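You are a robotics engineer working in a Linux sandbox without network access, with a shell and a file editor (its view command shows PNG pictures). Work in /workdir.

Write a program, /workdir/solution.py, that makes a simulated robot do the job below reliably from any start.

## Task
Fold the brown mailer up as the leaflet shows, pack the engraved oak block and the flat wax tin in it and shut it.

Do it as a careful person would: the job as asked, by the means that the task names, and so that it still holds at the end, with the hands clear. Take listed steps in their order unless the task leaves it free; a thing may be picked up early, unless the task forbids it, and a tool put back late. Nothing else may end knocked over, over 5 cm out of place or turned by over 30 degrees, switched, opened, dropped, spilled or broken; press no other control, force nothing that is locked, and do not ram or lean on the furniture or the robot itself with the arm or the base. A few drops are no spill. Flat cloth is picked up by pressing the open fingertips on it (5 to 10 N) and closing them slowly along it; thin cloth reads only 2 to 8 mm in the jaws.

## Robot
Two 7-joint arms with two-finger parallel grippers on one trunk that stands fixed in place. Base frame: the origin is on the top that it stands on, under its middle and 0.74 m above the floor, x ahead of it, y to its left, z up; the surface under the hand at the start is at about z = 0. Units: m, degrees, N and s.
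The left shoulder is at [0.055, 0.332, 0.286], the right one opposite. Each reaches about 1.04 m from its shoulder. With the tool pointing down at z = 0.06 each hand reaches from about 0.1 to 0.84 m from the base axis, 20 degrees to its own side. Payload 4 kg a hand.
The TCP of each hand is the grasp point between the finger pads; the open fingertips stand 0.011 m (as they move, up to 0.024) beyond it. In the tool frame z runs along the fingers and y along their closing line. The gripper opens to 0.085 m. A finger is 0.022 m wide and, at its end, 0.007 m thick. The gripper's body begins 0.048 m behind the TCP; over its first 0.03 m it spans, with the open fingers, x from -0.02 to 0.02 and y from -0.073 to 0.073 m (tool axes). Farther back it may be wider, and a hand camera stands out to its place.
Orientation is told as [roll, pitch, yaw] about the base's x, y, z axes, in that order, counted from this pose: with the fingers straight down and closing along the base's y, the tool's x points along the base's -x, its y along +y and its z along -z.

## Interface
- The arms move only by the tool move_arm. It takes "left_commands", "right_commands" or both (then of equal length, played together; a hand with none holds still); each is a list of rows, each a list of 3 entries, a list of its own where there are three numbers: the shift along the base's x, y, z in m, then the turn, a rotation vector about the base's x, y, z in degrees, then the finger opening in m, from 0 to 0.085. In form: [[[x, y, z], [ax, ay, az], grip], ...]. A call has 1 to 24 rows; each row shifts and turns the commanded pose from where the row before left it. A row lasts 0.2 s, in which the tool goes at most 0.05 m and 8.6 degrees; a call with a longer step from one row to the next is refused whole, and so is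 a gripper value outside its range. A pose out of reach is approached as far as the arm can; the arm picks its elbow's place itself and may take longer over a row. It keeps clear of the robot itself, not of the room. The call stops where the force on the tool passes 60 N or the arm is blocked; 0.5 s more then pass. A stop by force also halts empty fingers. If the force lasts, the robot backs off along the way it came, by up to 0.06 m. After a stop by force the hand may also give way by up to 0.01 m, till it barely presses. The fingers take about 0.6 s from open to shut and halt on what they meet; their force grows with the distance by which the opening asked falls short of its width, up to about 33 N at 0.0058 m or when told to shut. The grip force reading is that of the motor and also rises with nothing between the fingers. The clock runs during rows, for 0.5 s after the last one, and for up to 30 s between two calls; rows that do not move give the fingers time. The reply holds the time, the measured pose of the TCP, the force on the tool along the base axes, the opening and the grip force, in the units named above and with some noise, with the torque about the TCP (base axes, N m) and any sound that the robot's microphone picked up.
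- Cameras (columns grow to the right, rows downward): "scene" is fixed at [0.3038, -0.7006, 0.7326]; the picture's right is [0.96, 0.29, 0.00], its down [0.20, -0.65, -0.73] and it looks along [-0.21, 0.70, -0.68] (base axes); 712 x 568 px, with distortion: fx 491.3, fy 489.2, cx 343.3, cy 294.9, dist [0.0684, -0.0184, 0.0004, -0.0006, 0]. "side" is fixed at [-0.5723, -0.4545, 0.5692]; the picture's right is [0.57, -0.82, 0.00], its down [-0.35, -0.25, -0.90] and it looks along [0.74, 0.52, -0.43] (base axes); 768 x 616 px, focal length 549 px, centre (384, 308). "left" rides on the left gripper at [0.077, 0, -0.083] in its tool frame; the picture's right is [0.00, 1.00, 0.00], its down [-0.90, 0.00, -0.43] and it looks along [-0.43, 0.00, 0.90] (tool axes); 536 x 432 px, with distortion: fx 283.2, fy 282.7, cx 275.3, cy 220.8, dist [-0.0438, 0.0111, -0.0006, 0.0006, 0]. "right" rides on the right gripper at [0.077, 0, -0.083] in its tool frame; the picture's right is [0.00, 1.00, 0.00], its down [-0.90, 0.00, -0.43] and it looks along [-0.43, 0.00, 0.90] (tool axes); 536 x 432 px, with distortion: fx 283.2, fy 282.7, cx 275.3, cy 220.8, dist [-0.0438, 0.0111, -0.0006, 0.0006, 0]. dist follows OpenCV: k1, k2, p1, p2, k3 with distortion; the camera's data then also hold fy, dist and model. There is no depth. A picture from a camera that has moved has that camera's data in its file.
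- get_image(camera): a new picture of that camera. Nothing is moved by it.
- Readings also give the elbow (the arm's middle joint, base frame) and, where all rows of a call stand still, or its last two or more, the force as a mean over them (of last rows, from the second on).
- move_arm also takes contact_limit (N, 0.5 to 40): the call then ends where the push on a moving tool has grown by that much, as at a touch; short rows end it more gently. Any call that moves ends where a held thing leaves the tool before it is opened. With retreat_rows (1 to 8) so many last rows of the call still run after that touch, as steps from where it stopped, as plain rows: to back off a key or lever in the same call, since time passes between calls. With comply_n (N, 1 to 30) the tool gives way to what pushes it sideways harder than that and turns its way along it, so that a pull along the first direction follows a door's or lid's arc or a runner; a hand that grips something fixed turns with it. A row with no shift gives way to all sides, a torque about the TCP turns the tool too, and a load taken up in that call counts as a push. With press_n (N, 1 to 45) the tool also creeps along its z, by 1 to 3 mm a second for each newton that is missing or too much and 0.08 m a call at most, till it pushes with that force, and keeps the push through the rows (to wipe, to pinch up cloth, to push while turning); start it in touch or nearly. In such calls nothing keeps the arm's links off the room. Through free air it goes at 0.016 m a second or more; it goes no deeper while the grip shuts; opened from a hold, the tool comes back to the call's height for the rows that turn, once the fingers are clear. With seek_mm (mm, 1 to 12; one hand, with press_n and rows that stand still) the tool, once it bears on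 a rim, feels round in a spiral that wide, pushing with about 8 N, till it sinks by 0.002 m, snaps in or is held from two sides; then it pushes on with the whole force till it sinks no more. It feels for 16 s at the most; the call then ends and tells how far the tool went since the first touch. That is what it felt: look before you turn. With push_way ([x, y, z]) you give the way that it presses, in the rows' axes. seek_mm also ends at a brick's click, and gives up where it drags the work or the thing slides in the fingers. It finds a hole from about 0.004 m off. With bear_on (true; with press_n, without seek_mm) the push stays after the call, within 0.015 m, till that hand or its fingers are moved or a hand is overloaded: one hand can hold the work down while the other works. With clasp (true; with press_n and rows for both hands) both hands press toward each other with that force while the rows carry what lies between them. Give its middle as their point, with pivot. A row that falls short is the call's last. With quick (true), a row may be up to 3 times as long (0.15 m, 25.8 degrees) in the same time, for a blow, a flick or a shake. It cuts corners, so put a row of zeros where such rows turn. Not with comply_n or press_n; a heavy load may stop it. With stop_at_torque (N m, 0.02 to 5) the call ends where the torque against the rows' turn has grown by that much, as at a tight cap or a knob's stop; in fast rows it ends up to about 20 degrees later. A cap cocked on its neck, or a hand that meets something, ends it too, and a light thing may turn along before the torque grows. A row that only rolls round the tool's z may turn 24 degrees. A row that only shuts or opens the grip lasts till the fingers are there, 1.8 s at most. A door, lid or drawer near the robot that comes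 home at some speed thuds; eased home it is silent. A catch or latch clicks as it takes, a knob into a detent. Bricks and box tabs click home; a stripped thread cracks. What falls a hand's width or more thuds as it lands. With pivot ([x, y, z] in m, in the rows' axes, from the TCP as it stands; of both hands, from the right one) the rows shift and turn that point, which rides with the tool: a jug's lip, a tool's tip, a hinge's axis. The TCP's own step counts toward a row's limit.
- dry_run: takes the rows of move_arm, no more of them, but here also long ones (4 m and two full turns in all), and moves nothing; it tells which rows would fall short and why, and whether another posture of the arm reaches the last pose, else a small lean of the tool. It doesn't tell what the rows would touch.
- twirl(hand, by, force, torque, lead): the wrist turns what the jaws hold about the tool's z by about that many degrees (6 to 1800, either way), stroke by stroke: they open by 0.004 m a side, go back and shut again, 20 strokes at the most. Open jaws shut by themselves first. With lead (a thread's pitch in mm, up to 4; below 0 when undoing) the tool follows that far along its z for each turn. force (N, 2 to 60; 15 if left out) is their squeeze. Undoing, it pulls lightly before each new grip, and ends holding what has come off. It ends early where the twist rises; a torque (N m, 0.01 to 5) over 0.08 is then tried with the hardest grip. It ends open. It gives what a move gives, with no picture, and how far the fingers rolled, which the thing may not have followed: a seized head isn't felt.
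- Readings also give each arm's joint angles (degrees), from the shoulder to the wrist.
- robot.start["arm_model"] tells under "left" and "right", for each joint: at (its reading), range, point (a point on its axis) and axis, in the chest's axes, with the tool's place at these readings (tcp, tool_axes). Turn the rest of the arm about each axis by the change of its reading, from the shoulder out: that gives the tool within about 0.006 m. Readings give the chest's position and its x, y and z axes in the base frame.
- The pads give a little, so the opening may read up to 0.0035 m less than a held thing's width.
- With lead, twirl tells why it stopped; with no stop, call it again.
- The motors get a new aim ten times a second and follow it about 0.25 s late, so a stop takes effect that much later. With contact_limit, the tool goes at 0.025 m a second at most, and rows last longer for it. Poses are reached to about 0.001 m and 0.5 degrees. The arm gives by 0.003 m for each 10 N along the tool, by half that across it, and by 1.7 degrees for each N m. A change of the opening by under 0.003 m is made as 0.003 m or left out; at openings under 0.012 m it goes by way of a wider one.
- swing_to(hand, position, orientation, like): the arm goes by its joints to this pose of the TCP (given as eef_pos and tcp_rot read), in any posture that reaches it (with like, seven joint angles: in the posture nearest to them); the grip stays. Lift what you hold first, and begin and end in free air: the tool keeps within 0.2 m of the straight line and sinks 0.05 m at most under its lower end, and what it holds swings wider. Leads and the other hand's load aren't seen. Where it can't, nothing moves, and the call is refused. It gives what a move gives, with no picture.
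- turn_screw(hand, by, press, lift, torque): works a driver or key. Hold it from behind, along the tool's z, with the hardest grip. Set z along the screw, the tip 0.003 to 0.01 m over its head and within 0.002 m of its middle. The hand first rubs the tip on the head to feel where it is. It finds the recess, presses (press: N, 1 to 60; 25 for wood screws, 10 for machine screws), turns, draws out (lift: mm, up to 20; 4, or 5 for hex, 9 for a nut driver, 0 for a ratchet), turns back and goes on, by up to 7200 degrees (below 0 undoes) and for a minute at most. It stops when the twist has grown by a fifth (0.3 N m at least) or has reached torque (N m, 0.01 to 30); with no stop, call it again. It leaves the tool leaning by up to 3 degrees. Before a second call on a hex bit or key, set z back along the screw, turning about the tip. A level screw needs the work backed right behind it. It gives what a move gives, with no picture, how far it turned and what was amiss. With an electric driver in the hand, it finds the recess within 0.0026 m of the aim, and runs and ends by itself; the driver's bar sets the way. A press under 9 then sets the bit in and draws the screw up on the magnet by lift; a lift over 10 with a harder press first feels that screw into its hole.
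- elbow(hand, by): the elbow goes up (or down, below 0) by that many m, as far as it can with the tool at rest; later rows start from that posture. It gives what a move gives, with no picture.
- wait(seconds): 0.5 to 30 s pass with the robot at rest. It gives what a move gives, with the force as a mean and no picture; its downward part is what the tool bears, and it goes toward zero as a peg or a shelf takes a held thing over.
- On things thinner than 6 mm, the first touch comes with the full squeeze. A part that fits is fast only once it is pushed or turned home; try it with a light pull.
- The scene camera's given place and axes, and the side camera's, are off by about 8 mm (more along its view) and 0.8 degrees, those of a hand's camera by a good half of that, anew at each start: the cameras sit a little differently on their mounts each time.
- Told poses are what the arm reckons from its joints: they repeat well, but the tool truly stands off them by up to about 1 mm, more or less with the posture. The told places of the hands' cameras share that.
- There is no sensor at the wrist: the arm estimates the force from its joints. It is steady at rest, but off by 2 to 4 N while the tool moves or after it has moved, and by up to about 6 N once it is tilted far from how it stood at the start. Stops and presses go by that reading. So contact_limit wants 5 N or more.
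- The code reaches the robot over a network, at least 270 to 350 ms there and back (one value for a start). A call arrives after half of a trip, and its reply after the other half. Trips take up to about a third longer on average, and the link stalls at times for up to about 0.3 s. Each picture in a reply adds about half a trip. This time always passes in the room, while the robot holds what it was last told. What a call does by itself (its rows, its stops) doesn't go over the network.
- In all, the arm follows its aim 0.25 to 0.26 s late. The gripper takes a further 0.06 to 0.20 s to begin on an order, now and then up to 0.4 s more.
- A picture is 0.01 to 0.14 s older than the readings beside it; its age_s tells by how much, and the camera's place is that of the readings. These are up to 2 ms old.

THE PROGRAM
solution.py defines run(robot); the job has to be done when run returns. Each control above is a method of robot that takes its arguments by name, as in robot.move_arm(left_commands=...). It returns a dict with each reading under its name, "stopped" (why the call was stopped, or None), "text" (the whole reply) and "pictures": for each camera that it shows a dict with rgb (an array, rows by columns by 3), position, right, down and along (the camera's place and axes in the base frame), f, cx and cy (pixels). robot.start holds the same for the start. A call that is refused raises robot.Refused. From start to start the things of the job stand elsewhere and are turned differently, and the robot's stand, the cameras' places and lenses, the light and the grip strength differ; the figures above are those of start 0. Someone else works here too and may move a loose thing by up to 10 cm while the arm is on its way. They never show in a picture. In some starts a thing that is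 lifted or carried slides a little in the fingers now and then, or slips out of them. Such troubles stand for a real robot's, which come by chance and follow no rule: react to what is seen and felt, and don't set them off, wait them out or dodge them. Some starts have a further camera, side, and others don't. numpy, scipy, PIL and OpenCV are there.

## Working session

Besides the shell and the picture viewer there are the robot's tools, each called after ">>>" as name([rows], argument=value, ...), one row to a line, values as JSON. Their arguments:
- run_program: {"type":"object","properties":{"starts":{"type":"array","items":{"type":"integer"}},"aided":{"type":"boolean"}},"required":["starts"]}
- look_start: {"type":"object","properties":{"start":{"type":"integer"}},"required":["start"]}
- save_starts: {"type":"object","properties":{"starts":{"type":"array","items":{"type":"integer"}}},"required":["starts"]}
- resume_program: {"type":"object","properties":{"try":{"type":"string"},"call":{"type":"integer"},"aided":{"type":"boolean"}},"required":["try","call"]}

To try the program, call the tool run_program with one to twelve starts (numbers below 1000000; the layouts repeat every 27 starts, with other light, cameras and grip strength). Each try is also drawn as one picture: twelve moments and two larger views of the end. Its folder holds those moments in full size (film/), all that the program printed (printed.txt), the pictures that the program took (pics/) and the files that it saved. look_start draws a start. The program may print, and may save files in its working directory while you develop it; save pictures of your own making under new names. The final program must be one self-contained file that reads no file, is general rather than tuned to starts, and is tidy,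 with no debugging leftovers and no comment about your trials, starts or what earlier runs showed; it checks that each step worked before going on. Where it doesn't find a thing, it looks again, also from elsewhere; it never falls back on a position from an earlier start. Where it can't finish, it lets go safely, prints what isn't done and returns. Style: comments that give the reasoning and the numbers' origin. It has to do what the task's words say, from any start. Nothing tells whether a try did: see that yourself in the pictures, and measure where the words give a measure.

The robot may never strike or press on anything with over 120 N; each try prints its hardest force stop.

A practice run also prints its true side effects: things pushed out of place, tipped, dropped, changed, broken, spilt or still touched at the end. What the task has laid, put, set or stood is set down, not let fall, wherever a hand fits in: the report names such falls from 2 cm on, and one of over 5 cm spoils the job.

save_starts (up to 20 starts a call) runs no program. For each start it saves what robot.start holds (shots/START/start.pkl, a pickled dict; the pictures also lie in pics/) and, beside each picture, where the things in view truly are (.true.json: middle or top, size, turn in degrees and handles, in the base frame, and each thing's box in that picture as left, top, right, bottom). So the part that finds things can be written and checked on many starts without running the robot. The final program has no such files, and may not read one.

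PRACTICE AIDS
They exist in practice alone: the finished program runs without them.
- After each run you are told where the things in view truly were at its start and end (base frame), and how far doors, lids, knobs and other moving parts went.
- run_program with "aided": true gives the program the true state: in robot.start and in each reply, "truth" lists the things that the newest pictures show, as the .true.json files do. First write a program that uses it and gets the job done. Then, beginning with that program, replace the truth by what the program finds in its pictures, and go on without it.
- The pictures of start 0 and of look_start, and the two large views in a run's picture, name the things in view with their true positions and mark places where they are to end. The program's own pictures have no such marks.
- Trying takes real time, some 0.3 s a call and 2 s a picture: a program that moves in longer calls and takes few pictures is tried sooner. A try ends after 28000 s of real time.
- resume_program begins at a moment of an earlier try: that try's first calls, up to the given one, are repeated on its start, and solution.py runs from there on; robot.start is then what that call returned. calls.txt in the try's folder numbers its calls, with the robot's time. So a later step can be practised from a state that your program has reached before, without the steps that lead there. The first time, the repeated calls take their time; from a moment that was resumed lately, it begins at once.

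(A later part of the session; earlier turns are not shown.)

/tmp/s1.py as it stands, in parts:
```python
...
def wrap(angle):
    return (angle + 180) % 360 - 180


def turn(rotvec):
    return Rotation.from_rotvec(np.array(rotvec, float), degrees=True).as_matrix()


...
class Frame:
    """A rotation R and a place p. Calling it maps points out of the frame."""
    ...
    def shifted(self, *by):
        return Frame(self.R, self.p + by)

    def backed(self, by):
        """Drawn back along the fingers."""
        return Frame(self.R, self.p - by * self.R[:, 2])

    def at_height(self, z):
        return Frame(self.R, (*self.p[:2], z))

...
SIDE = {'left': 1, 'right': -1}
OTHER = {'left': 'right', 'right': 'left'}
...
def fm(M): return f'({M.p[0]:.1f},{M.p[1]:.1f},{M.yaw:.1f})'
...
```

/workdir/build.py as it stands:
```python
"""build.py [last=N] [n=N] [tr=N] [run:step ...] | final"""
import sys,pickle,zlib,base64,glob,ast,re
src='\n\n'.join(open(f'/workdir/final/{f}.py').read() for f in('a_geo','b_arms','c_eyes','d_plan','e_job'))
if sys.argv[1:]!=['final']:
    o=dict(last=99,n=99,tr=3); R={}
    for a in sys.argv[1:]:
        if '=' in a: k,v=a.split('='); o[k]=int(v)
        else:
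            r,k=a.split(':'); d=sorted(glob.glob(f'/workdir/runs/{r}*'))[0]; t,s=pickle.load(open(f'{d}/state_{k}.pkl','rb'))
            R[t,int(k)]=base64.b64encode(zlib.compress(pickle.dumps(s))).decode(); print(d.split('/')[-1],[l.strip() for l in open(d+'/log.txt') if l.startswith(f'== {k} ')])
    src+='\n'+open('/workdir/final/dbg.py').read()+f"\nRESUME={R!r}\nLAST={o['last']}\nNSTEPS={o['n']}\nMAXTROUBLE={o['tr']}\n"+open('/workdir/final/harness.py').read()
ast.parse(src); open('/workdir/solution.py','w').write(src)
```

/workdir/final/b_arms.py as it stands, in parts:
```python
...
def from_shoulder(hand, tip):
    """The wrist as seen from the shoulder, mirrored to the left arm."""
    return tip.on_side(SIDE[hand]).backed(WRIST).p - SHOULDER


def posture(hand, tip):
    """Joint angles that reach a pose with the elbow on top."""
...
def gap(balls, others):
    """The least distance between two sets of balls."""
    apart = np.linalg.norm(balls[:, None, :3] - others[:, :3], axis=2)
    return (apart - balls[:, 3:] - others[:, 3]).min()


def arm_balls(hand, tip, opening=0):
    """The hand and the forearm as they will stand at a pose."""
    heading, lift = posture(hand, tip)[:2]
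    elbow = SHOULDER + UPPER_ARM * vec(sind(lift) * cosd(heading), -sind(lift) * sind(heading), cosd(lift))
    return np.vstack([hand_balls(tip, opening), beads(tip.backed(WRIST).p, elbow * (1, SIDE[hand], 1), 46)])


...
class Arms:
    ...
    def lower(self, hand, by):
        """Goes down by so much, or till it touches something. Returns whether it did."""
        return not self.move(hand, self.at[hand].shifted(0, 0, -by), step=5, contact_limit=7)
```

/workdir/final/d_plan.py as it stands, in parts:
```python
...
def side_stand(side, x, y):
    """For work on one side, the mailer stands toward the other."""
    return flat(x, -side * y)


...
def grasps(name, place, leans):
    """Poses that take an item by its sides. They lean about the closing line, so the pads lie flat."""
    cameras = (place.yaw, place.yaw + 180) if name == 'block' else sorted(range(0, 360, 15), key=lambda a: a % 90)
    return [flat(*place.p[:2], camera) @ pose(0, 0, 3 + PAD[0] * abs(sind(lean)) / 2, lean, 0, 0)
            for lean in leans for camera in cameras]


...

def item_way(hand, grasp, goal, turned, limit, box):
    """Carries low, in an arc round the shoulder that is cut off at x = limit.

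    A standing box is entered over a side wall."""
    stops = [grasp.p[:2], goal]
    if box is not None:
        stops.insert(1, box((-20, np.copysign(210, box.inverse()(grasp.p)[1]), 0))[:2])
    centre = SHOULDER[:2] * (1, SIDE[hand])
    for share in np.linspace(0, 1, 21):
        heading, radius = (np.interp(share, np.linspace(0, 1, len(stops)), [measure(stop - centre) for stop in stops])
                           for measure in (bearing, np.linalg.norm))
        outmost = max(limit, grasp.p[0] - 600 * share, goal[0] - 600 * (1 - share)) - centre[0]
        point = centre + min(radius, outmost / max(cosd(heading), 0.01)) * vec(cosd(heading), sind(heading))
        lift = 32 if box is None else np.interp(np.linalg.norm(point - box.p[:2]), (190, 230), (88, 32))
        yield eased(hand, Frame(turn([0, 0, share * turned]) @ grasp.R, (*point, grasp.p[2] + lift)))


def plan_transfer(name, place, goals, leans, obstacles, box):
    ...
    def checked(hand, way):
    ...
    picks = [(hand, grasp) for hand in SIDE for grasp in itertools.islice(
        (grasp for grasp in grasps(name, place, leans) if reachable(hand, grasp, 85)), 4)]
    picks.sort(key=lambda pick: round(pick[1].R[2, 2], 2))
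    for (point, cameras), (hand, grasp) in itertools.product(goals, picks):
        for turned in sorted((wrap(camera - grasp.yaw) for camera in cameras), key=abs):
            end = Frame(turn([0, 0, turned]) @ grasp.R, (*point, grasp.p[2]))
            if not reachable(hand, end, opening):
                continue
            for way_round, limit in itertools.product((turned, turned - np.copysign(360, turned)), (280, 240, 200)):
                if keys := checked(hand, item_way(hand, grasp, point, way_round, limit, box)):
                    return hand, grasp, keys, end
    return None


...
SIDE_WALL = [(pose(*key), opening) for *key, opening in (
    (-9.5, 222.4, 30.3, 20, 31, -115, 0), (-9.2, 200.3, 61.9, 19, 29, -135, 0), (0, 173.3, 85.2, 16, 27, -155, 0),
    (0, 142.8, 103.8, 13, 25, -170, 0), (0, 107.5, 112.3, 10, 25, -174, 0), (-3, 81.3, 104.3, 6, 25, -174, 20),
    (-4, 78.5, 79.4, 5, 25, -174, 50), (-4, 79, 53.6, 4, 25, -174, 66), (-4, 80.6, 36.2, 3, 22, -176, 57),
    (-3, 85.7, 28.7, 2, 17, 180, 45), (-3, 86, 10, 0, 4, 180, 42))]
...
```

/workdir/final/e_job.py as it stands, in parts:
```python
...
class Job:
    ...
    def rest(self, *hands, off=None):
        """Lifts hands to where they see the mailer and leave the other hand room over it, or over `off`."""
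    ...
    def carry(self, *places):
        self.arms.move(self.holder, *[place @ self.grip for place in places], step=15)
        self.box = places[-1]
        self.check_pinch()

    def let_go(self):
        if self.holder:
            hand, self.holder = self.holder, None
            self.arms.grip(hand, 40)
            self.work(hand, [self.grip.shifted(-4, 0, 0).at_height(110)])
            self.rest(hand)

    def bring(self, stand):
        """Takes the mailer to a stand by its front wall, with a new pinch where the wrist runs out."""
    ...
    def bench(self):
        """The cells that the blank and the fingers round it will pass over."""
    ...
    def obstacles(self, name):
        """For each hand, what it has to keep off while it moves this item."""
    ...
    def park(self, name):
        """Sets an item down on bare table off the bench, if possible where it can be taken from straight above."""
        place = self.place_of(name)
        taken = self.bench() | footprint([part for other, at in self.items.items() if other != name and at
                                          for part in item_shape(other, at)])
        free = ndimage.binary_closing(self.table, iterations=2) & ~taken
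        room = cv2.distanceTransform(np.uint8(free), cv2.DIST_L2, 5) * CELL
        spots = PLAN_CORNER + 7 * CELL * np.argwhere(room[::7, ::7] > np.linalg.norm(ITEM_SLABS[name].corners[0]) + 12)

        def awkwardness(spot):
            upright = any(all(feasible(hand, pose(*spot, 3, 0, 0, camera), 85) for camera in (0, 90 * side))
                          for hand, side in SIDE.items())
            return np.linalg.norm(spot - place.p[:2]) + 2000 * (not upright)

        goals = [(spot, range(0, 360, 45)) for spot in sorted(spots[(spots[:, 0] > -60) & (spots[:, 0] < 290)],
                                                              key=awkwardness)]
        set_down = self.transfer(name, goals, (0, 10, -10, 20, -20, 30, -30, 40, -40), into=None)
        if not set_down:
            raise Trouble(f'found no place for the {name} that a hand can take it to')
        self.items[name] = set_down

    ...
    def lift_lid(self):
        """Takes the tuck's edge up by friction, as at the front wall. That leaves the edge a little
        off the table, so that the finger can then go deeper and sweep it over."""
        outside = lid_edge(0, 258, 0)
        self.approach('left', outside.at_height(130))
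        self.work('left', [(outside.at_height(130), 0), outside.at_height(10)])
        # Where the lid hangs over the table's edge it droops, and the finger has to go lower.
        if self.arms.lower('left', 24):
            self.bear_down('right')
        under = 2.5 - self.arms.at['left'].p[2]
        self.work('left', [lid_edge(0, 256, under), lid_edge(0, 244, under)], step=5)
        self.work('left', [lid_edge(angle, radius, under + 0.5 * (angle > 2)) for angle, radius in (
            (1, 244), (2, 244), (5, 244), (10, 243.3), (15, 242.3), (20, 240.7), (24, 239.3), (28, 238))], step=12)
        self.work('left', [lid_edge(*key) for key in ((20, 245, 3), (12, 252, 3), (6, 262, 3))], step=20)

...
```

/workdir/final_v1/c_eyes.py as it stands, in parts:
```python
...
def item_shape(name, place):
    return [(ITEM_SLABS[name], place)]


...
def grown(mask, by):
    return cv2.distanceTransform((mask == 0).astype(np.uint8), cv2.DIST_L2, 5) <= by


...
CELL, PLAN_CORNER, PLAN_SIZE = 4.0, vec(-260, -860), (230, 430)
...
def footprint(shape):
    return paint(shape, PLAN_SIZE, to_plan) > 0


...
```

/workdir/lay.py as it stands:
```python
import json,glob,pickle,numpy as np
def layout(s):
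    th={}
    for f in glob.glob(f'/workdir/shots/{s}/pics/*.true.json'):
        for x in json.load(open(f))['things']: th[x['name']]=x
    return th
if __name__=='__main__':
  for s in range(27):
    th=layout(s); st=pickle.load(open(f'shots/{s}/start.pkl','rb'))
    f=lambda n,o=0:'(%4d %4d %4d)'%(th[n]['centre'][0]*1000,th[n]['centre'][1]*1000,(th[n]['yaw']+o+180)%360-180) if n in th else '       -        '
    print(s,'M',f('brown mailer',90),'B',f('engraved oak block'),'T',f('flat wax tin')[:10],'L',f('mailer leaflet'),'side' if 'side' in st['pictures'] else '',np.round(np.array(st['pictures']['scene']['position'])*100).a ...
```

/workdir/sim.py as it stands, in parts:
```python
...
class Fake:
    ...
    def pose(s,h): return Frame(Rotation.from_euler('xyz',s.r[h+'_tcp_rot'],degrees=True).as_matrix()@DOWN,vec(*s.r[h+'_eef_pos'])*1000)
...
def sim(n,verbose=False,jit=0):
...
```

```bash
cd /workdir; cat > t13.py <<'E'
import sys; sys.argv=['x']
exec(open('/workdir/sim.py').read().split("if __name__")[0])
pt=plan_transfer
def plan_transfer(name,place,goals,leans,obstacles,box):
    r=pt(name,place,goals,leans,obstacles,box)
    if r is None and box is not None:
        print(name,fm(place),'FAIL')
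        for hand in SIDE:
            for g in grasps(name,place,leans):
                def why(t,o): 
                    return (round(np.linalg.norm(from_shoulder(hand,t))),np.round(posture(hand,t)[4:]).tolist(),round(gap(arm_balls(hand,t,o),obstacles[hand])))
                e=Frame(turn([0,0,wrap(goals[0][1][0]-g.yaw)])@g.R,(*goals[0][0],g.p[2]))
                print('  ',hand,round(g.yaw),why(g,85),why(g.backed(110),85),'end',why(e,59),why(e.backed(110),59))
    return r
for n in (8,13): sim(n)
E
python3 t13.py
```

```text
block (244.0,512.0,-135.0) FAIL
   left -135 (264, [-0.0, 8.0, 180.0], 4) (305, [0.0, 36.0, 180.0], 102) end (377, [0.0, 23.0, 116.0], 20) (407, [0.0, 43.0, 116.0], 10)
   left 45 (264, [0.0, 8.0, -0.0], 4) (305, [0.0, 36.0, -0.0], 102) end (377, [-0.0, 23.0, 116.0], 20) (407, [0.0, 43.0, 116.0], 10)
   left -135 (229, [-1.0, -4.0, -180.0], 4) (265, [0.0, 28.0, 180.0], 82) end (364, [17.0, 20.0, 95.0], 34) (390, [9.0, 40.0, 102.0], 34)
   left 45 (298, [-0.0, 19.0, -0.0], 4) (344, [-0.0, 44.0, -0.0], 103) end (364, [17.0, 20.0, 95.0], 34) (390, [9.0, 40.0, 102.0], 34)
   left -135 (298, [-0.0, 19.0, 180.0], 4) (344, [-0.0, 44.0, 180.0], 103) end (393, [-11.0, 29.0, 130.0], -2) (427, [-7.0, 48.0, 126.0], -10)
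   left 45 (229, [-1.0, -4.0, 0.0], 4) (265, [0.0, 28.0, -0.0], 103) end (393, [-11.0, 29.0, 130.0], -2) (427, [-7.0, 48.0, 126.0], -10)
   right -135 (863, [0.0, 90.0, 147.0], -25) (877, [-0.0, 97.0, 147.0], -46) end (365, [0.0, 22.0, 117.0], 20) (396, [0.0, 42.0, 117.0], 10)
   right 45 (863, [0.0, 90.0, -33.0], -25) (877, [0.0, 97.0, -33.0], -46) end (365, [0.0, 22.0, 117.0], 20) (396, [-0.0, 42.0, 117.0], 10)
   right -135 (834, [3.0, 85.0, 146.0], -7) (838, [3.0, 93.0, 146.0], -17) end (351, [18.0, 18.0, 94.0], 34) (378, [9.0, 39.0, 103.0], 34)
   right 45 (893, [-3.0, 95.0, -32.0], -36) (915, [-3.0, 102.0, -32.0], -44) end (351, [18.0, 18.0, 94.0], 34) (378, [9.0, 39.0, 103.0], 34)
   right -135 (893, [-3.0, 95.0, 148.0], -36) (915, [-3.0, 102.0, 148.0], -44) end (382, [-11.0, 27.0, 132.0], -2) (416, [-7.0, 47.0, 128.0], -10)
   right 45 (834, [3.0, 85.0, -34.0], -7) (838, [3.0, 93.0, -34.0], -17) end (382, [-11.0, 27.0, 132.0], -2) (416, [-7.0, 47.0, 128.0], -10)
block (272.0,512.0,-135.0) FAIL
   left -135 (284, [0.0, 11.0, 176.0], 23) (322, [0.0, 37.0, 176.0], 109) end (377, [0.0, 23.0, 116.0], 20) (407, [0.0, 43.0, 116.0], 10)
   left 45 (284, [0.0, 11.0, -4.0], 23) (322, [0.0, 37.0, -4.0], 109) end (377, [-0.0, 23.0, 116.0], 20) (407, [0.0, 43.0, 116.0], 10)
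   left -135 (250, [132.0, 1.0, 43.0], 23) (282, [1.0, 29.0, 174.0], 103) end (364, [17.0, 20.0, 95.0], 34) (390, [9.0, 40.0, 102.0], 34)
   left 45 (318, [-1.0, 21.0, -3.0], 24) (363, [-1.0, 45.0, -3.0], 112) end (364, [17.0, 20.0, 95.0], 34) (390, [9.0, 40.0, 102.0], 34)
   left -135 (318, [-1.0, 21.0, 177.0], 24) (363, [-1.0, 45.0, 177.0], 112) end (393, [-11.0, 29.0, 130.0], -2) (427, [-7.0, 48.0, 126.0], -10)
   left 45 (250, [132.0, 1.0, -137.0], 23) (282, [1.0, 29.0, -6.0], 108) end (393, [-11.0, 29.0, 130.0], -2) (427, [-7.0, 48.0, 126.0], -10)
   right -135 (870, [-0.0, 90.0, 149.0], -34) (883, [0.0, 97.0, 149.0], -48) end (365, [0.0, 22.0, 117.0], 20) (396, [0.0, 42.0, 117.0], 10)
   right 45 (870, [-0.0, 90.0, -31.0], -34) (883, [0.0, 97.0, -31.0], -48) end (365, [0.0, 22.0, 117.0], 20) (396, [-0.0, 42.0, 117.0], 10)
   right -135 (840, [3.0, 85.0, 148.0], -30) (844, [3.0, 92.0, 148.0], -40) end (351, [18.0, 18.0, 94.0], 34) (378, [9.0, 39.0, 103.0], 34)
   right 45 (900, [-3.0, 95.0, -30.0], -27) (922, [-3.0, 102.0, -30.0], -63) end (351, [18.0, 18.0, 94.0], 34) (378, [9.0, 39.0, 103.0], 34)
   right -135 (900, [-3.0, 95.0, 150.0], -27) (922, [-3.0, 102.0, 150.0], -63) end (382, [-11.0, 27.0, 132.0], -2) (416, [-7.0, 47.0, 128.0], -10)
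   right 45 (840, [3.0, 85.0, -32.0], -30) (844, [3.0, 92.0, -32.0], -40) end (382, [-11.0, 27.0, 132.0], -2) (416, [-7.0, 47.0, 128.0], -10)
8 (200.6,117.0,-27.0) block>[244. 512.] tin>[188. 568.] cage pr25 pr50 pl45 pr-45 pl45 block>None block>[272. 512.] block>None block>[272. 512.] !!pack the block: no hand can take the block into the mailer 603 cpu4
block (216.0,540.0,45.0) FAIL
   left 45 (267, [0.0, 8.0, 8.0], 32) (307, [0.0, 36.0, 8.0], 113) end (377, [-0.0, 23.0, 116.0], 20) (407, [0.0, 43.0, 116.0], 10)
   left -135 (267, [0.0, 8.0, -172.0], 32) (307, [0.0, 36.0, -172.0], 110) end (377, [0.0, 23.0, 116.0], 20) (407, [0.0, 43.0, 116.0], 10)
   left 45 (300, [2.0, 19.0, 5.0], 30) (346, [1.0, 44.0, 6.0], 109) end (364, [17.0, 20.0, 95.0], 34) (390, [9.0, 40.0, 102.0], 34)
   left -135 (233, [17.0, -3.0, 172.0], 34) (268, [-2.0, 28.0, -168.0], 87) end (364, [17.0, 20.0, 95.0], 34) (390, [9.0, 40.0, 102.0], 34)
   left 45 (233, [17.0, -3.0, -8.0], 34) (268, [-2.0, 28.0, 12.0], 118) end (393, [-11.0, 29.0, 130.0], -2) (427, [-7.0, 48.0, 126.0], -10)
   left -135 (300, [2.0, 19.0, -175.0], 30) (346, [1.0, 44.0, -174.0], 109) end (393, [-11.0, 29.0, 130.0], -2) (427, [-7.0, 48.0, 126.0], -10)
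   right 45 (885, [0.0, 90.0, -35.0], 3) (898, [0.0, 97.0, -35.0], -12) end (365, [0.0, 22.0, 117.0], 20) (396, [-0.0, 42.0, 117.0], 10)
   right -135 (885, [-0.0, 90.0, 145.0], 3) (898, [0.0, 97.0, 145.0], -12) end (365, [0.0, 22.0, 117.0], 20) (396, [0.0, 42.0, 117.0], 10)
   right 45 (914, [-3.0, 95.0, -34.0], -13) (936, [-3.0, 101.0, -34.0], -37) end (351, [18.0, 18.0, 94.0], 34) (378, [9.0, 39.0, 103.0], 34)
   right -135 (857, [4.0, 85.0, 144.0], 8) (861, [4.0, 92.0, 144.0], 7) end (351, [18.0, 18.0, 94.0], 34) (378, [9.0, 39.0, 103.0], 34)
   right 45 (857, [4.0, 85.0, -36.0], 8) (861, [4.0, 92.0, -36.0], 7) end (382, [-11.0, 27.0, 132.0], -2) (416, [-7.0, 47.0, 128.0], -10)
   right -135 (914, [-3.0, 95.0, 146.0], -13) (936, [-3.0, 101.0, 146.0], -37) end (382, [-11.0, 27.0, 132.0], -2) (416, [-7.0, 47.0, 128.0], -10)
block (216.0,540.0,45.0) FAIL
   left 45 (267, [0.0, 8.0, 8.0], 32) (307, [0.0, 36.0, 8.0], 113) end (377, [-0.0, 23.0, 116.0], 20) (407, [0.0, 43.0, 116.0], 10)
   left -135 (267, [0.0, 8.0, -172.0], 32) (307, [0.0, 36.0, -172.0], 110) end (377, [0.0, 23.0, 116.0], 20) (407, [0.0, 43.0, 116.0], 10)
   left 45 (300, [2.0, 19.0, 5.0], 30) (346, [1.0, 44.0, 6.0], 109) end (364, [17.0, 20.0, 95.0], 34) (390, [9.0, 40.0, 102.0], 34)
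   left -135 (233, [17.0, -3.0, 172.0], 34) (268, [-2.0, 28.0, -168.0], 87) end (364, [17.0, 20.0, 95.0], 34) (390, [9.0, 40.0, 102.0], 34)
   left 45 (233, [17.0, -3.0, -8.0], 34) (268, [-2.0, 28.0, 12.0], 118) end (393, [-11.0, 29.0, 130.0], -2) (427, [-7.0, 48.0, 126.0], -10)
   left -135 (300, [2.0, 19.0, -175.0], 30) (346, [1.0, 44.0, -174.0], 109) end (393, [-11.0, 29.0, 130.0], -2) (427, [-7.0, 48.0, 126.0], -10)
   right 45 (885, [0.0, 90.0, -35.0], 3) (898, [0.0, 97.0, -35.0], -12) end (365, [0.0, 22.0, 117.0], 20) (396, [-0.0, 42.0, 117.0], 10)
   right -135 (885, [-0.0, 90.0, 145.0], 3) (898, [0.0, 97.0, 145.0], -12) end (365, [0.0, 22.0, 117.0], 20) (396, [0.0, 42.0, 117.0], 10)
   right 45 (914, [-3.0, 95.0, -34.0], -13) (936, [-3.0, 101.0, -34.0], -37) end (351, [18.0, 18.0, 94.0], 34) (378, [9.0, 39.0, 103.0], 34)
   right -135 (857, [4.0, 85.0, 144.0], 8) (861, [4.0, 92.0, 144.0], 7) end (351, [18.0, 18.0, 94.0], 34) (378, [9.0, 39.0, 103.0], 34)
   right 45 (857, [4.0, 85.0, -36.0], 8) (861, [4.0, 92.0, -36.0], 7) end (382, [-11.0, 27.0, 132.0], -2) (416, [-7.0, 47.0, 128.0], -10)
   right -135 (914, [-3.0, 95.0, 146.0], -13) (936, [-3.0, 101.0, 146.0], -37) end (382, [-11.0, 27.0, 132.0], -2) (416, [-7.0, 47.0, 128.0], -10)
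13 (171.0,139.4,-167.0) block>[216. 540.] pr25 pr50 pl45 pr-45 pl45 block>None block>[216. 540.] block>None block>[216. 540.] !!pack the block: no hand can take the block into the mailer 550 cpu4
```

```bash
cd /workdir; cat > t13.py <<'E'
import sys; sys.argv=['x']
exec(open('/workdir/sim.py').read().split("if __name__")[0])
pt=plan_transfer
def plan_transfer(name,place,goals,leans,obstacles,box):
    r=pt(name,place,goals,leans,obstacles,box)
    if r is None and box is not None:
        print(name,fm(place),'FAIL'); hand='left'
        g=grasps(name,place,leans)[0]; tu=wrap(180-g.yaw)
        for lim in (280,240):
          for t in item_way(hand,g,goals[0][0],tu,lim,box):
            B=arm_balls(hand,t,59); O=obstacles[hand]; D=np.linalg.norm(B[:,None,:3]-O[:,:3],axis=2)-B[:,3:]-O[:,3]; i,j=np.unravel_index(D.argmin(),D.shape)
            print(t.p,round(t.yaw),round(np.linalg.norm(from_shoulder(hand,t))),posture(hand,t)[4:],round(D.min()),i,O[j])
        raise SystemExit
    return r
for n in (13,): sim(n)
E
python3 t13.py
```

```text
block (216.0,540.0,45.0) FAIL
[216. 540.  35.] 45 274 [-0.  16.5  8.4] 52 0 [314. 508.   0.  28.]
[240.2 507.3  35. ] 52 266 [ 0.  15.5 -7.2] 34 0 [314. 508.   0.  28.]
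[258.2 472.3  35. ] 59 263 [ -0.   16.1 -22.8] 39 0 [314. 508.   0.  28.]
[269.9 436.2  35. ] 65 260 [  0.   16.7 -38.4] 61 0 [314. 508.   0.  28.]
[275.4 399.9  35. ] 72 263 [  0.   18.9 -54. ] 59 0 [365. 400.  10.   0.]
[274.9 364.5  35. ] 79 265 [  0.   21.  -69.6] 55 0 [361. 344.  10.   0.]
[268.8 331.   35. ] 86 262 [ -0.   21.4 -85.2] 58 0 [361. 316.  10.   0.]
[257.8 300.1  35. ] 92 264 [   0.    23.3 -100.8] 63 4 [402. 288. 100.   0.]
[242.5 272.7  35. ] 99 261 [  -0.    23.7 -116.4] 38 14 [287.4 171.  157.6   0. ]
[223.6 249.2  36.2] 105 263 [  -0.    25.8 -132. ] 20 14 [287.4 171.  157.6   0. ]
[202.  230.   61.7] 112 264 [   0.    31.7 -147.7] 32 14 [287.4 171.  157.6   0. ]
[212.5 210.6  89.9] 119 261 [  -0.    32.9 -157.3] 46 14 [287.7 160.3 166.7   0. ]
[221.3 189.8  91. ] 126 265 [   0.    30.7 -167. ] 36 2 [286.8 171.  141.4   0. ]
[228.4 167.9  91. ] 133 272 [   0.    29.2 -176.7] 22 2 [286.8 171.  141.4   0. ]
[233.6 144.9  91. ] 140 289 [ -0.   30.3 173.7] 8 14 [289.5 108.  220.3   0. ]
[236.9 121.1  91. ] 146 307 [  0.   31.6 164. ] -1 14 [289.5 108.  220.3   0. ]
[238.2  96.4  91. ] 153 325 [ -0.   32.9 154.3] 9 17 [290.5  97.3 247.    0. ]
[237.4  71.1  91. ] 160 343 [  0.   34.4 144.7] 9 17 [290.6  64.3 251.    0. ]
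[234.5  45.4  91. ] 166 362 [  0.   35.9 135. ] 11 17 [290.6  46.6 251.    0. ]
[229.4  19.3  91. ] 173 380 [  0.   37.5 125.3] 15 14 [290.6  11.1 251.    0. ]
[222.  -7.  91.] 180 399 [  0.   39.1 115.7] 20 14 [290.6  -6.6 251.    0. ]
[216. 540.  35.] 45 274 [-0.  16.5  8.4] 52 0 [314. 508.   0.  28.]
[240.  507.1  35. ] 52 266 [ 0.  15.5 -7.2] 34 0 [314. 508.   0.  28.]
[240.  459.3  35. ] 59 264 [ -0.   19.9 -22.8] 55 0 [314. 508.   0.  28.]
[240. 421.  35.] 66 261 [  0.   22.1 -38.4] 80 0 [314. 508.   0.  28.]
[240.  388.4  35. ] 73 264 [ -0.   24.9 -54. ] 85 3 [387.5 372.   55.    0. ]
[240.  358.9  35. ] 79 263 [  0.   25.4 -69.6] 77 4 [383.5 344.   55.    0. ]
[240.  330.8  35. ] 86 261 [ -0.   25.1 -85.2] 77 4 [383.5 316.   55.    0. ]
[240.  302.8  35. ] 92 263 [   0.    25.4 -100.8] 70 14 [287.4 171.  157.6   0. ]
[240.  273.4  35. ] 99 264 [  -0.    24.8 -116.4] 38 14 [287.4 171.  157.6   0. ]
[223.6 249.2  36.2] 105 263 [  -0.    25.8 -132. ] 20 14 [287.4 171.  157.6   0. ]
[202.  230.   61.7] 112 264 [   0.    31.7 -147.7] 32 14 [287.4 171.  157.6   0. ]
[212.5 210.6  89.9] 119 261 [  -0.    32.9 -157.3] 46 14 [287.7 160.3 166.7   0. ]
[221.3 189.8  91. ] 126 265 [   0.    30.7 -167. ] 36 2 [286.8 171.  141.4   0. ]
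[228.4 167.9  91. ] 133 272 [   0.    29.2 -176.7] 22 2 [286.8 171.  141.4   0. ]
[233.6 144.9  91. ] 140 289 [ -0.   30.3 173.7] 8 14 [289.5 108.  220.3   0. ]
[236.9 121.1  91. ] 146 307 [  0.   31.6 164. ] -1 14 [289.5 108.  220.3   0. ]
[238.2  96.4  91. ] 153 325 [ -0.   32.9 154.3] 9 17 [290.5  97.3 247.    0. ]
[237.4  71.1  91. ] 160 343 [  0.   34.4 144.7] 9 17 [290.6  64.3 251.    0. ]
[234.5  45.4  91. ] 166 362 [  0.   35.9 135. ] 11 17 [290.6  46.6 251.    0. ]
[229.4  19.3  91. ] 173 380 [  0.   37.5 125.3] 15 14 [290.6  11.1 251.    0. ]
[222.  -7.  91.] 180 399 [  0.   39.1 115.7] 20 14 [290.6  -6.6 251.    0. ]
```

```bash
cd /workdir; sed -i 's/tu=wrap(180-g.yaw)/tu=wrap(180-g.yaw)-360/' t13.py; python3 t13.py
```

```text
block (216.0,540.0,45.0) FAIL
[216. 540.  35.] 45 274 [-0.  16.5  8.4] 52 0 [314. 508.   0.  28.]
[240.2 507.3  35. ] 34 266 [ 0.  15.5 10.8] 42 0 [314. 508.   0.  28.]
[258.2 472.3  35. ] 22 263 [ 0.  16.1 13.2] 46 5 [314. 508.   0.  28.]
[269.9 436.2  35. ] 11 260 [ 0.  16.7 15.6] 42 5 [314. 508.   0.  28.]
[275.4 399.9  35. ] 0 263 [ 0.  18.9 18. ] 46 13 [432.5 400.  145.    0. ]
[274.9 364.5  35. ] -11 265 [ 0.  21.  20.4] 39 13 [428.5 344.  145.    0. ]
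[268.8 331.   35. ] -23 262 [ 0.  21.4 22.8] 42 13 [402. 288. 100.   0.]
[257.8 300.1  35. ] -34 264 [ 0.  23.3 25.2] 50 13 [398. 232. 100.   0.]
[242.5 272.7  35. ] -45 261 [ 0.  23.7 27.6] 23 13 [290.  171.  146.7   0. ]
[223.6 249.2  36.2] -57 263 [-0.  25.8 30. ] -23 13 [286.8 171.  141.4   0. ]
[202.  230.   61.7] -68 264 [ 0.  31.7 32.3] 10 13 [287.9 144.2 172.1   0. ]
[212.5 210.6  89.9] -79 261 [ 0.  32.9 40.7] 31 13 [289.  108.  204.2   0. ]
[221.3 189.8  91. ] -90 265 [ 0.  30.7 49. ] 9 8 [287.4 171.  157.6   0. ]
[228.4 167.9  91. ] -101 272 [ 0.  29.2 57.3] -3 8 [287.7 160.3 166.7   0. ]
[233.6 144.9  91. ] -113 289 [ 0.  30.3 65.7] -8 9 [288.  128.1 177.6   0. ]
[236.9 121.1  91. ] -124 307 [ 0.  31.6 74. ] -8 9 [288.4  90.4 188.    0. ]
[238.2  96.4  91. ] -135 325 [ 0.  32.9 82.3] -3 9 [288.4  58.6 188.    0. ]
[237.4  71.1  91. ] -146 343 [-0.  34.4 90.7] 4 14 [289.5 108.  220.3   0. ]
[234.5  45.4  91. ] -158 362 [ 0.  35.9 99. ] 11 17 [290.6  46.6 251.    0. ]
[229.4  19.3  91. ] -169 380 [  0.   37.5 107.3] 15 14 [290.6  28.9 251.    0. ]
[222.  -7.  91.] -180 399 [  0.   39.1 115.7] 20 14 [290.6  -6.6 251.    0. ]
[216. 540.  35.] 45 274 [-0.  16.5  8.4] 52 0 [314. 508.   0.  28.]
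[240.  507.1  35. ] 34 266 [ 0.  15.5 10.8] 42 0 [314. 508.   0.  28.]
[240.  459.3  35. ] 22 264 [ 0.  19.9 13.2] 62 5 [314. 508.   0.  28.]
[240. 421.  35.] 11 261 [ 0.  22.1 15.6] 68 5 [314. 508.   0.  28.]
[240.  388.4  35. ] 0 264 [ 0.  24.9 18. ] 56 13 [410. 400. 100.   0.]
[240.  358.9  35. ] -12 263 [ 0.  25.4 20.4] 51 13 [406. 344. 100.   0.]
[240.  330.8  35. ] -23 261 [ 0.  25.1 22.8] 52 13 [402. 288. 100.   0.]
[240.  302.8  35. ] -34 263 [ 0.  25.4 25.2] 58 13 [398. 232. 100.   0.]
[240.  273.4  35. ] -45 264 [ 0.  24.8 27.6] 23 13 [290.  171.  146.7   0. ]
[223.6 249.2  36.2] -57 263 [-0.  25.8 30. ] -23 13 [286.8 171.  141.4   0. ]
[202.  230.   61.7] -68 264 [ 0.  31.7 32.3] 10 13 [287.9 144.2 172.1   0. ]
[212.5 210.6  89.9] -79 261 [ 0.  32.9 40.7] 31 13 [289.  108.  204.2   0. ]
[221.3 189.8  91. ] -90 265 [ 0.  30.7 49. ] 9 8 [287.4 171.  157.6   0. ]
[228.4 167.9  91. ] -101 272 [ 0.  29.2 57.3] -3 8 [287.7 160.3 166.7   0. ]
[233.6 144.9  91. ] -113 289 [ 0.  30.3 65.7] -8 9 [288.  128.1 177.6   0. ]
[236.9 121.1  91. ] -124 307 [ 0.  31.6 74. ] -8 9 [288.4  90.4 188.    0. ]
[238.2  96.4  91. ] -135 325 [ 0.  32.9 82.3] -3 9 [288.4  58.6 188.    0. ]
[237.4  71.1  91. ] -146 343 [-0.  34.4 90.7] 4 14 [289.5 108.  220.3   0. ]
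[234.5  45.4  91. ] -158 362 [ 0.  35.9 99. ] 11 17 [290.6  46.6 251.    0. ]
[229.4  19.3  91. ] -169 380 [  0.   37.5 107.3] 15 14 [290.6  28.9 251.    0. ]
[222.  -7.  91.] -180 399 [  0.   39.1 115.7] 20 14 [290.6  -6.6 251.    0. ]
```

```bash
cd /workdir; python3 - <<'E'
import re
p='final/d_plan.py'; s=open(p).read()
s=s.replace('''def item_way(hand, grasp, goal, turned, limit, box):
    """Carries low, in an arc round the shoulder that is cut off at x = limit.

    A standing box is entered over a side wall."""''','''def item_way(hand, grasp, goal, box, turned, pace, limit):
    """Carries low, in an arc round the shoulder that is cut off at x = limit.

    The hand turns `pace` times as fast as it goes. A standing box is entered over a side wall."""''')
s=s.replace("Frame(turn([0, 0, share * turned]) @ grasp.R","Frame(turn([0, 0, min(1, share * pace) * turned]) @ grasp.R")
s=s.replace('''            for way_round, limit in itertools.product((turned, turned - np.copysign(360, turned)), (280, 240, 200)):
                if keys := checked(hand, item_way(hand, grasp, point, way_round, limit, box)):''','''            for style in itertools.product((turned, turned - np.copysign(360, turned)), (1, 2), (280, 240, 200)):
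                if keys := checked(hand, item_way(hand, grasp, point, box, *style)):''')
open(p,'w').write(s)
p='final/e_job.py'; s=open(p).read()
s=s.replace('''        taken = self.bench() | footprint([part for other, at in self.items.items() if other != name and at
                                          for part in item_shape(other, at)])
        free = ndimage.binary_closing(self.table, iterations=2) & ~taken
''','''        others = [part for other, at in self.items.items() if other != name and at for part in item_shape(other, at)]
        taken = self.bench() | grown(footprint(others), 30 / CELL)   # with room for the fingers
        free = ndimage.binary_closing(self.table, iterations=2) & ~taken
''')
s=s.replace('''        # Where the lid hangs over the table's edge it droops, and the finger has to go lower.
''','''        # Where the lid hangs over the table's edge, the finger can go below it.
''')
s=s.replace('''        if self.holder:
            self.carry(stand)
            self.let_go()
        self.bring(stand)''','''        if self.holder:
            self.rest(OTHER[self.holder], off=stand)
            self.carry(stand)
            self.let_go()
        self.bring(stand)''')
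open(p,'w').write(s)
E
grep -n "def grown" -A3 final/c_eyes.py; time python3 sim.py
```

```text
45:def grown(mask, by):
46-    return cv2.distanceTransform((mask == 0).astype(np.uint8), cv2.DIST_L2, 5) <= by
47-
48-
0 (201.3,154.9,-9.0) tin>[272. 484.] cage pr25 pr50 pl45 pr-45 pl45 block>box tin>box pr-55 776 cpu5
4 (210.4,180.0,156.0) block>[244. 540.] pr-25 pr25 pr50 pl45 pr-45 pl45 block>box tin>box pr-55 783 cpu6
1 (136.4,45.9,3.0) block>[272. 484.] tin>[188. 568.] cage pr25 pr50 pl45 pr-45 pl45 block>box tin>box pr-55 801 cpu5
5 (173.4,-80.4,178.0) block>[ 216. -552.] tin>[ 104. -580.] pr25 pr50 pl45 pr-45 pl45 block>box tin>box pr-55 774 cpu6
6 (115.9,157.1,0.0) tin>[160. 568.] cage pr25 pr50 pl45 pr-45 pl45 block>box tin>box pr-55 772 cpu5
2 (187.8,133.3,7.0) tin>[272. 484.] pr25 pr50 pl45 pr-45 pl45 block>box tin>box pr-55 737 cpu7
7 (126.4,-115.1,3.0) block>[  20. -580.] cage pr25 pr50 pl45 pr-45 pl45 block>box tin>None tin>[ 188. -356.] tin>box pr-55 814 cpu4
3 (196.0,-142.0,-161.0) block>[ 216. -552.] tin>[  20. -580.] pr25 pr50 pl45 pr-45 pl45 block>box tin>box pr-55 778 cpu6
8 (200.6,117.0,-27.0) block>[244. 512.] tin>[160. 568.] cage pr25 pr50 pl45 pr-45 pl45 block>box tin>box pr-55 805 cpu5
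12 (194.6,127.0,-23.0) block>[272. 484.] tin>[160. 568.] cage pr25 pr50 pl45 pr-45 pl45 block>box tin>box pr-55 807 cpu6
9 (169.0,159.2,13.0) tin>[272. 484.] pr25 pr50 pl45 pr-45 pl45 block>box tin>box pr-55 746 cpu7
13 (171.0,139.4,-167.0) block>[160. 568.] pr25 pr50 pl45 pr-45 pl45 block>box tin>box pr-55 752 cpu6
10 (204.5,-94.0,153.0) block>[ 188. -552.] tin>[  20. -580.] pr25 pr50 pl45 pr-45 pl45 block>box tin>box pr-55 780 cpu7
14 (142.3,146.2,163.0) block>[272. 484.] pr25 pr25 pr50 pl45 pr-45 pl45 block>box tin>box pr-55 774 cpu6
11 (144.7,-118.9,-15.0) block>[ 216. -552.] cage pr25 pr50 pl45 pr-45 pl45 block>box tin>None tin>[  20. -580.] tin>box pr-55 813 cpu6
15 (207.2,-83.4,-168.0) tin>[  20. -580.] pr25 pr50 pl45 pr-45 pl45 block>box tin>box pr-55 756 cpu6
16 (153.2,132.1,14.0) cage pr25 pr50 pl45 pr-45 pl45 block>box tin>box pr-55 730 cpu4
20 (110.2,161.0,-1.0) tin>[132. 596.] cage pr25 pr50 pl45 pr-45 pl45 block>box tin>box pr-55 773 cpu4
17 (172.8,111.4,8.0) block>[272. 484.] tin>[160. 568.] pr25 pr50 pl45 pr-45 pl45 block>box tin>box pr-55 768 cpu8
21 (120.0,-135.0,177.0) block>[ 216. -552.] tin>[ 104. -580.] pl0 pr25 pr50 pl45 pr-45 pl45 block>box tin>box pr-55 798 cpu7
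22 (141.0,120.2,-174.0) block>[160. 568.] pr25 pr50 pl45 pr-45 pl45 block>box tin>box pr-55 752 cpu8
18 (213.2,86.2,-8.0) block>[272. 484.] tin>[160. 568.] pr25 pr50 pl45 pr-45 pl45 block>box tin>box pr-55 780 cpu9
19 (200.1,126.4,25.0) block>[244. 512.] tin>[132. 596.] pr25 pr50 pl45 pr-45 pl45 block>box tin>box pr-55 771 cpu6
23 (159.6,144.4,-162.0) block>[160. 568.] pr25 pr50 pl45 pr-45 pl45 block>box tin>None tin>[272. 484.] tin>box pr-55 777 cpu7
24 (176.0,87.2,-13.0) block>[272. 484.] tin>[160. 568.] cage pr25 pr50 pl45 pr-45 pl45 block>box tin>box pr-55 807 cpu3
25 (146.5,160.1,-1.0) tin>[272. 568.] cage pr25 pr50 pl45 pr-45 pl45 block>None block>[132. 596.] block>box tin>box pr-55 801 cpu4
26 (191.0,86.0,-16.0) tin>[104. 596.] cage pr25 pr50 pl45 pr-45 pl45 block>box tin>box pr-55 783 cpu5
('raise the back wall', 'l', 'wall') (-4, 0, array([350., 255.,  20.])) 27
('roll the left wall ove', 'l', 'j7') (-5, 0, array([229., 116.,  77.])) 27
('roll the right wall ov', 'r', 'j7') (-5, 0, array([ 229., -116.,   77.])) 27
('crease the tuck', 'l', 'other') (-7, 0, array([359.,  85., 144.])) 27
('find the mailer, the b', 'l', 'wall') (-70, 12, array([515., 558., 310.])) 5
('raise the front wall', 'r', 'leaf') (-5, 6, array([366.,  36.,  -1.])) 1
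('find the mailer, the b', 'r', 'wall') (-7, 18, array([452., -85., 310.])) 1
('fold in the right ears', 'r', 'leaf') (-4, 20, array([ 288., -147.,   18.])) 1
('raise the front wall', 'l', 'other') (-8, 24, array([310., 327., 330.])) 1
('raise the front wall', 'r', 'other') (-1, 24, array([219., 238., 310.])) 1
real	1m24.567s
user	2m33.770s
sys	0m0.559s
```

```bash
cd /workdir; cat > t14.py <<'E'
import sys; sys.argv=['x']
exec(open('/workdir/sim.py').read().split("if __name__")[0])
box=side_stand(1,232,66)
outside = pose(-8, 280, 12, 20, 32, -100)
for k in [outside.at_height(110),outside,outside.shifted(0,-37,-3)]+[k for k,_ in SIDE_WALL]+[pose(-3,91,9),pose(-3,98,90)]:
    t=box@k; print(k.p,t.p,round(np.linalg.norm(from_shoulder('left',t))),posture('left',t))
E
python3 t14.py; grep -n "SIDE_WALL = " -A5 final_v1/d_plan.py
```

```text
[ -8. 280. 110.] [224. 214. 110.] 284 [-11.4  22.3   0.  137.6 -34.2  51.2 144.1]
[ -8. 280.  12.] [224. 214.  12.] 268 [-11.4  42.5   0.  140.5 -51.7  33.9 167.5]
[ -8. 243.   9.] [224. 177.   9.] 263 [ -3.5  43.3   0.  141.4 -62.1  33.5 170.4]
[ -9.5 222.4  30.3] [222.5 156.4  30.3] 263 [  2.1  38.    0.  141.5 -60.2  35.3 174.2]
[ -9.2 200.3  61.9] [222.8 134.3  61.9] 268 [  8.9  29.8   0.  140.5 -55.1  37.8 176.5]
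[  0.  173.3  85.2] [232.  107.3  85.2] 280 [  16.6   23.5    0.   138.4  -52.7   38.2 -177.6]
[  0.  142.8 103.8] [232.   76.8 103.8] 290 [  25.6   18.6    0.   136.5  -50.6   36.7 -174.5]
[  0.  107.5 112.3] [232.   41.5 112.3] 297 [  33.6   17.     0.   135.1  -52.7   33.1 -175.9]
[ -3.   81.3 104.3] [229.   15.3 104.3] 291 [  41.    17.6    0.   136.2  -60.5   25.9 -173.6]
[-4.  78.5 79.4] [228.   12.5  79.4] 279 [  42.3   21.9    0.   138.4  -75.7   22.1 -158. ]
[-4.  79.  53.6] [228.   13.   53.6] 268 [  43.    26.7    0.   140.6  -95.9   20.7 -136.9]
[-4.  80.6 36.2] [228.   14.6  36.2] 272 [  46.    29.1    0.   139.9 -100.4   17.5 -132.1]
[-3.  85.7 28.7] [229.   19.7  28.7] 286 [  49.7   29.3    0.   137.3  -83.    12.5 -148.5]
[-3. 86. 10.] [229.  20.  10.] 338 [ 59.5  32.9   0.  127.7  -7.4  16.  127.5]
[-3. 91.  9.] [229.  25.   9.] 353 [ 61.   33.9   0.  124.8   0.   21.3 119. ]
[-3. 98. 90.] [229.  32.  90.] 369 [ 60.4  21.8   0.  121.8   0.   36.4 119.6]
185:SIDE_WALL = [(pose(*key), opening) for *key, opening in (
186-    (-9.5, 222.4, 30.3, 20, 31, 65, 0), (-9.2, 200.3, 61.9, 19, 29, 45, 0), (0, 173.3, 85.2, 16, 27, 25, 0),
187-    (0, 142.8, 103.8, 13, 25, 8, 0), (0, 107.5, 112.3, 10, 25, 0, 0), (0, 81.3, 104.3, 6, 25, 0, 20),
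188-    (0, 78.5, 79.4, 6, 25, 0, 50), (0, 79, 53.6, 6, 25, 0, 66), (0, 80.6, 36.2, 4, 22, 0, 57),
189-    (0, 85.7, 28.7, 2, 17, 0, 45), (0, 86, 10, 0, 4, 0, 42))]
190-
```

```bash
cd /workdir; python3 build.py tr=1
```

```text
(no output)
```

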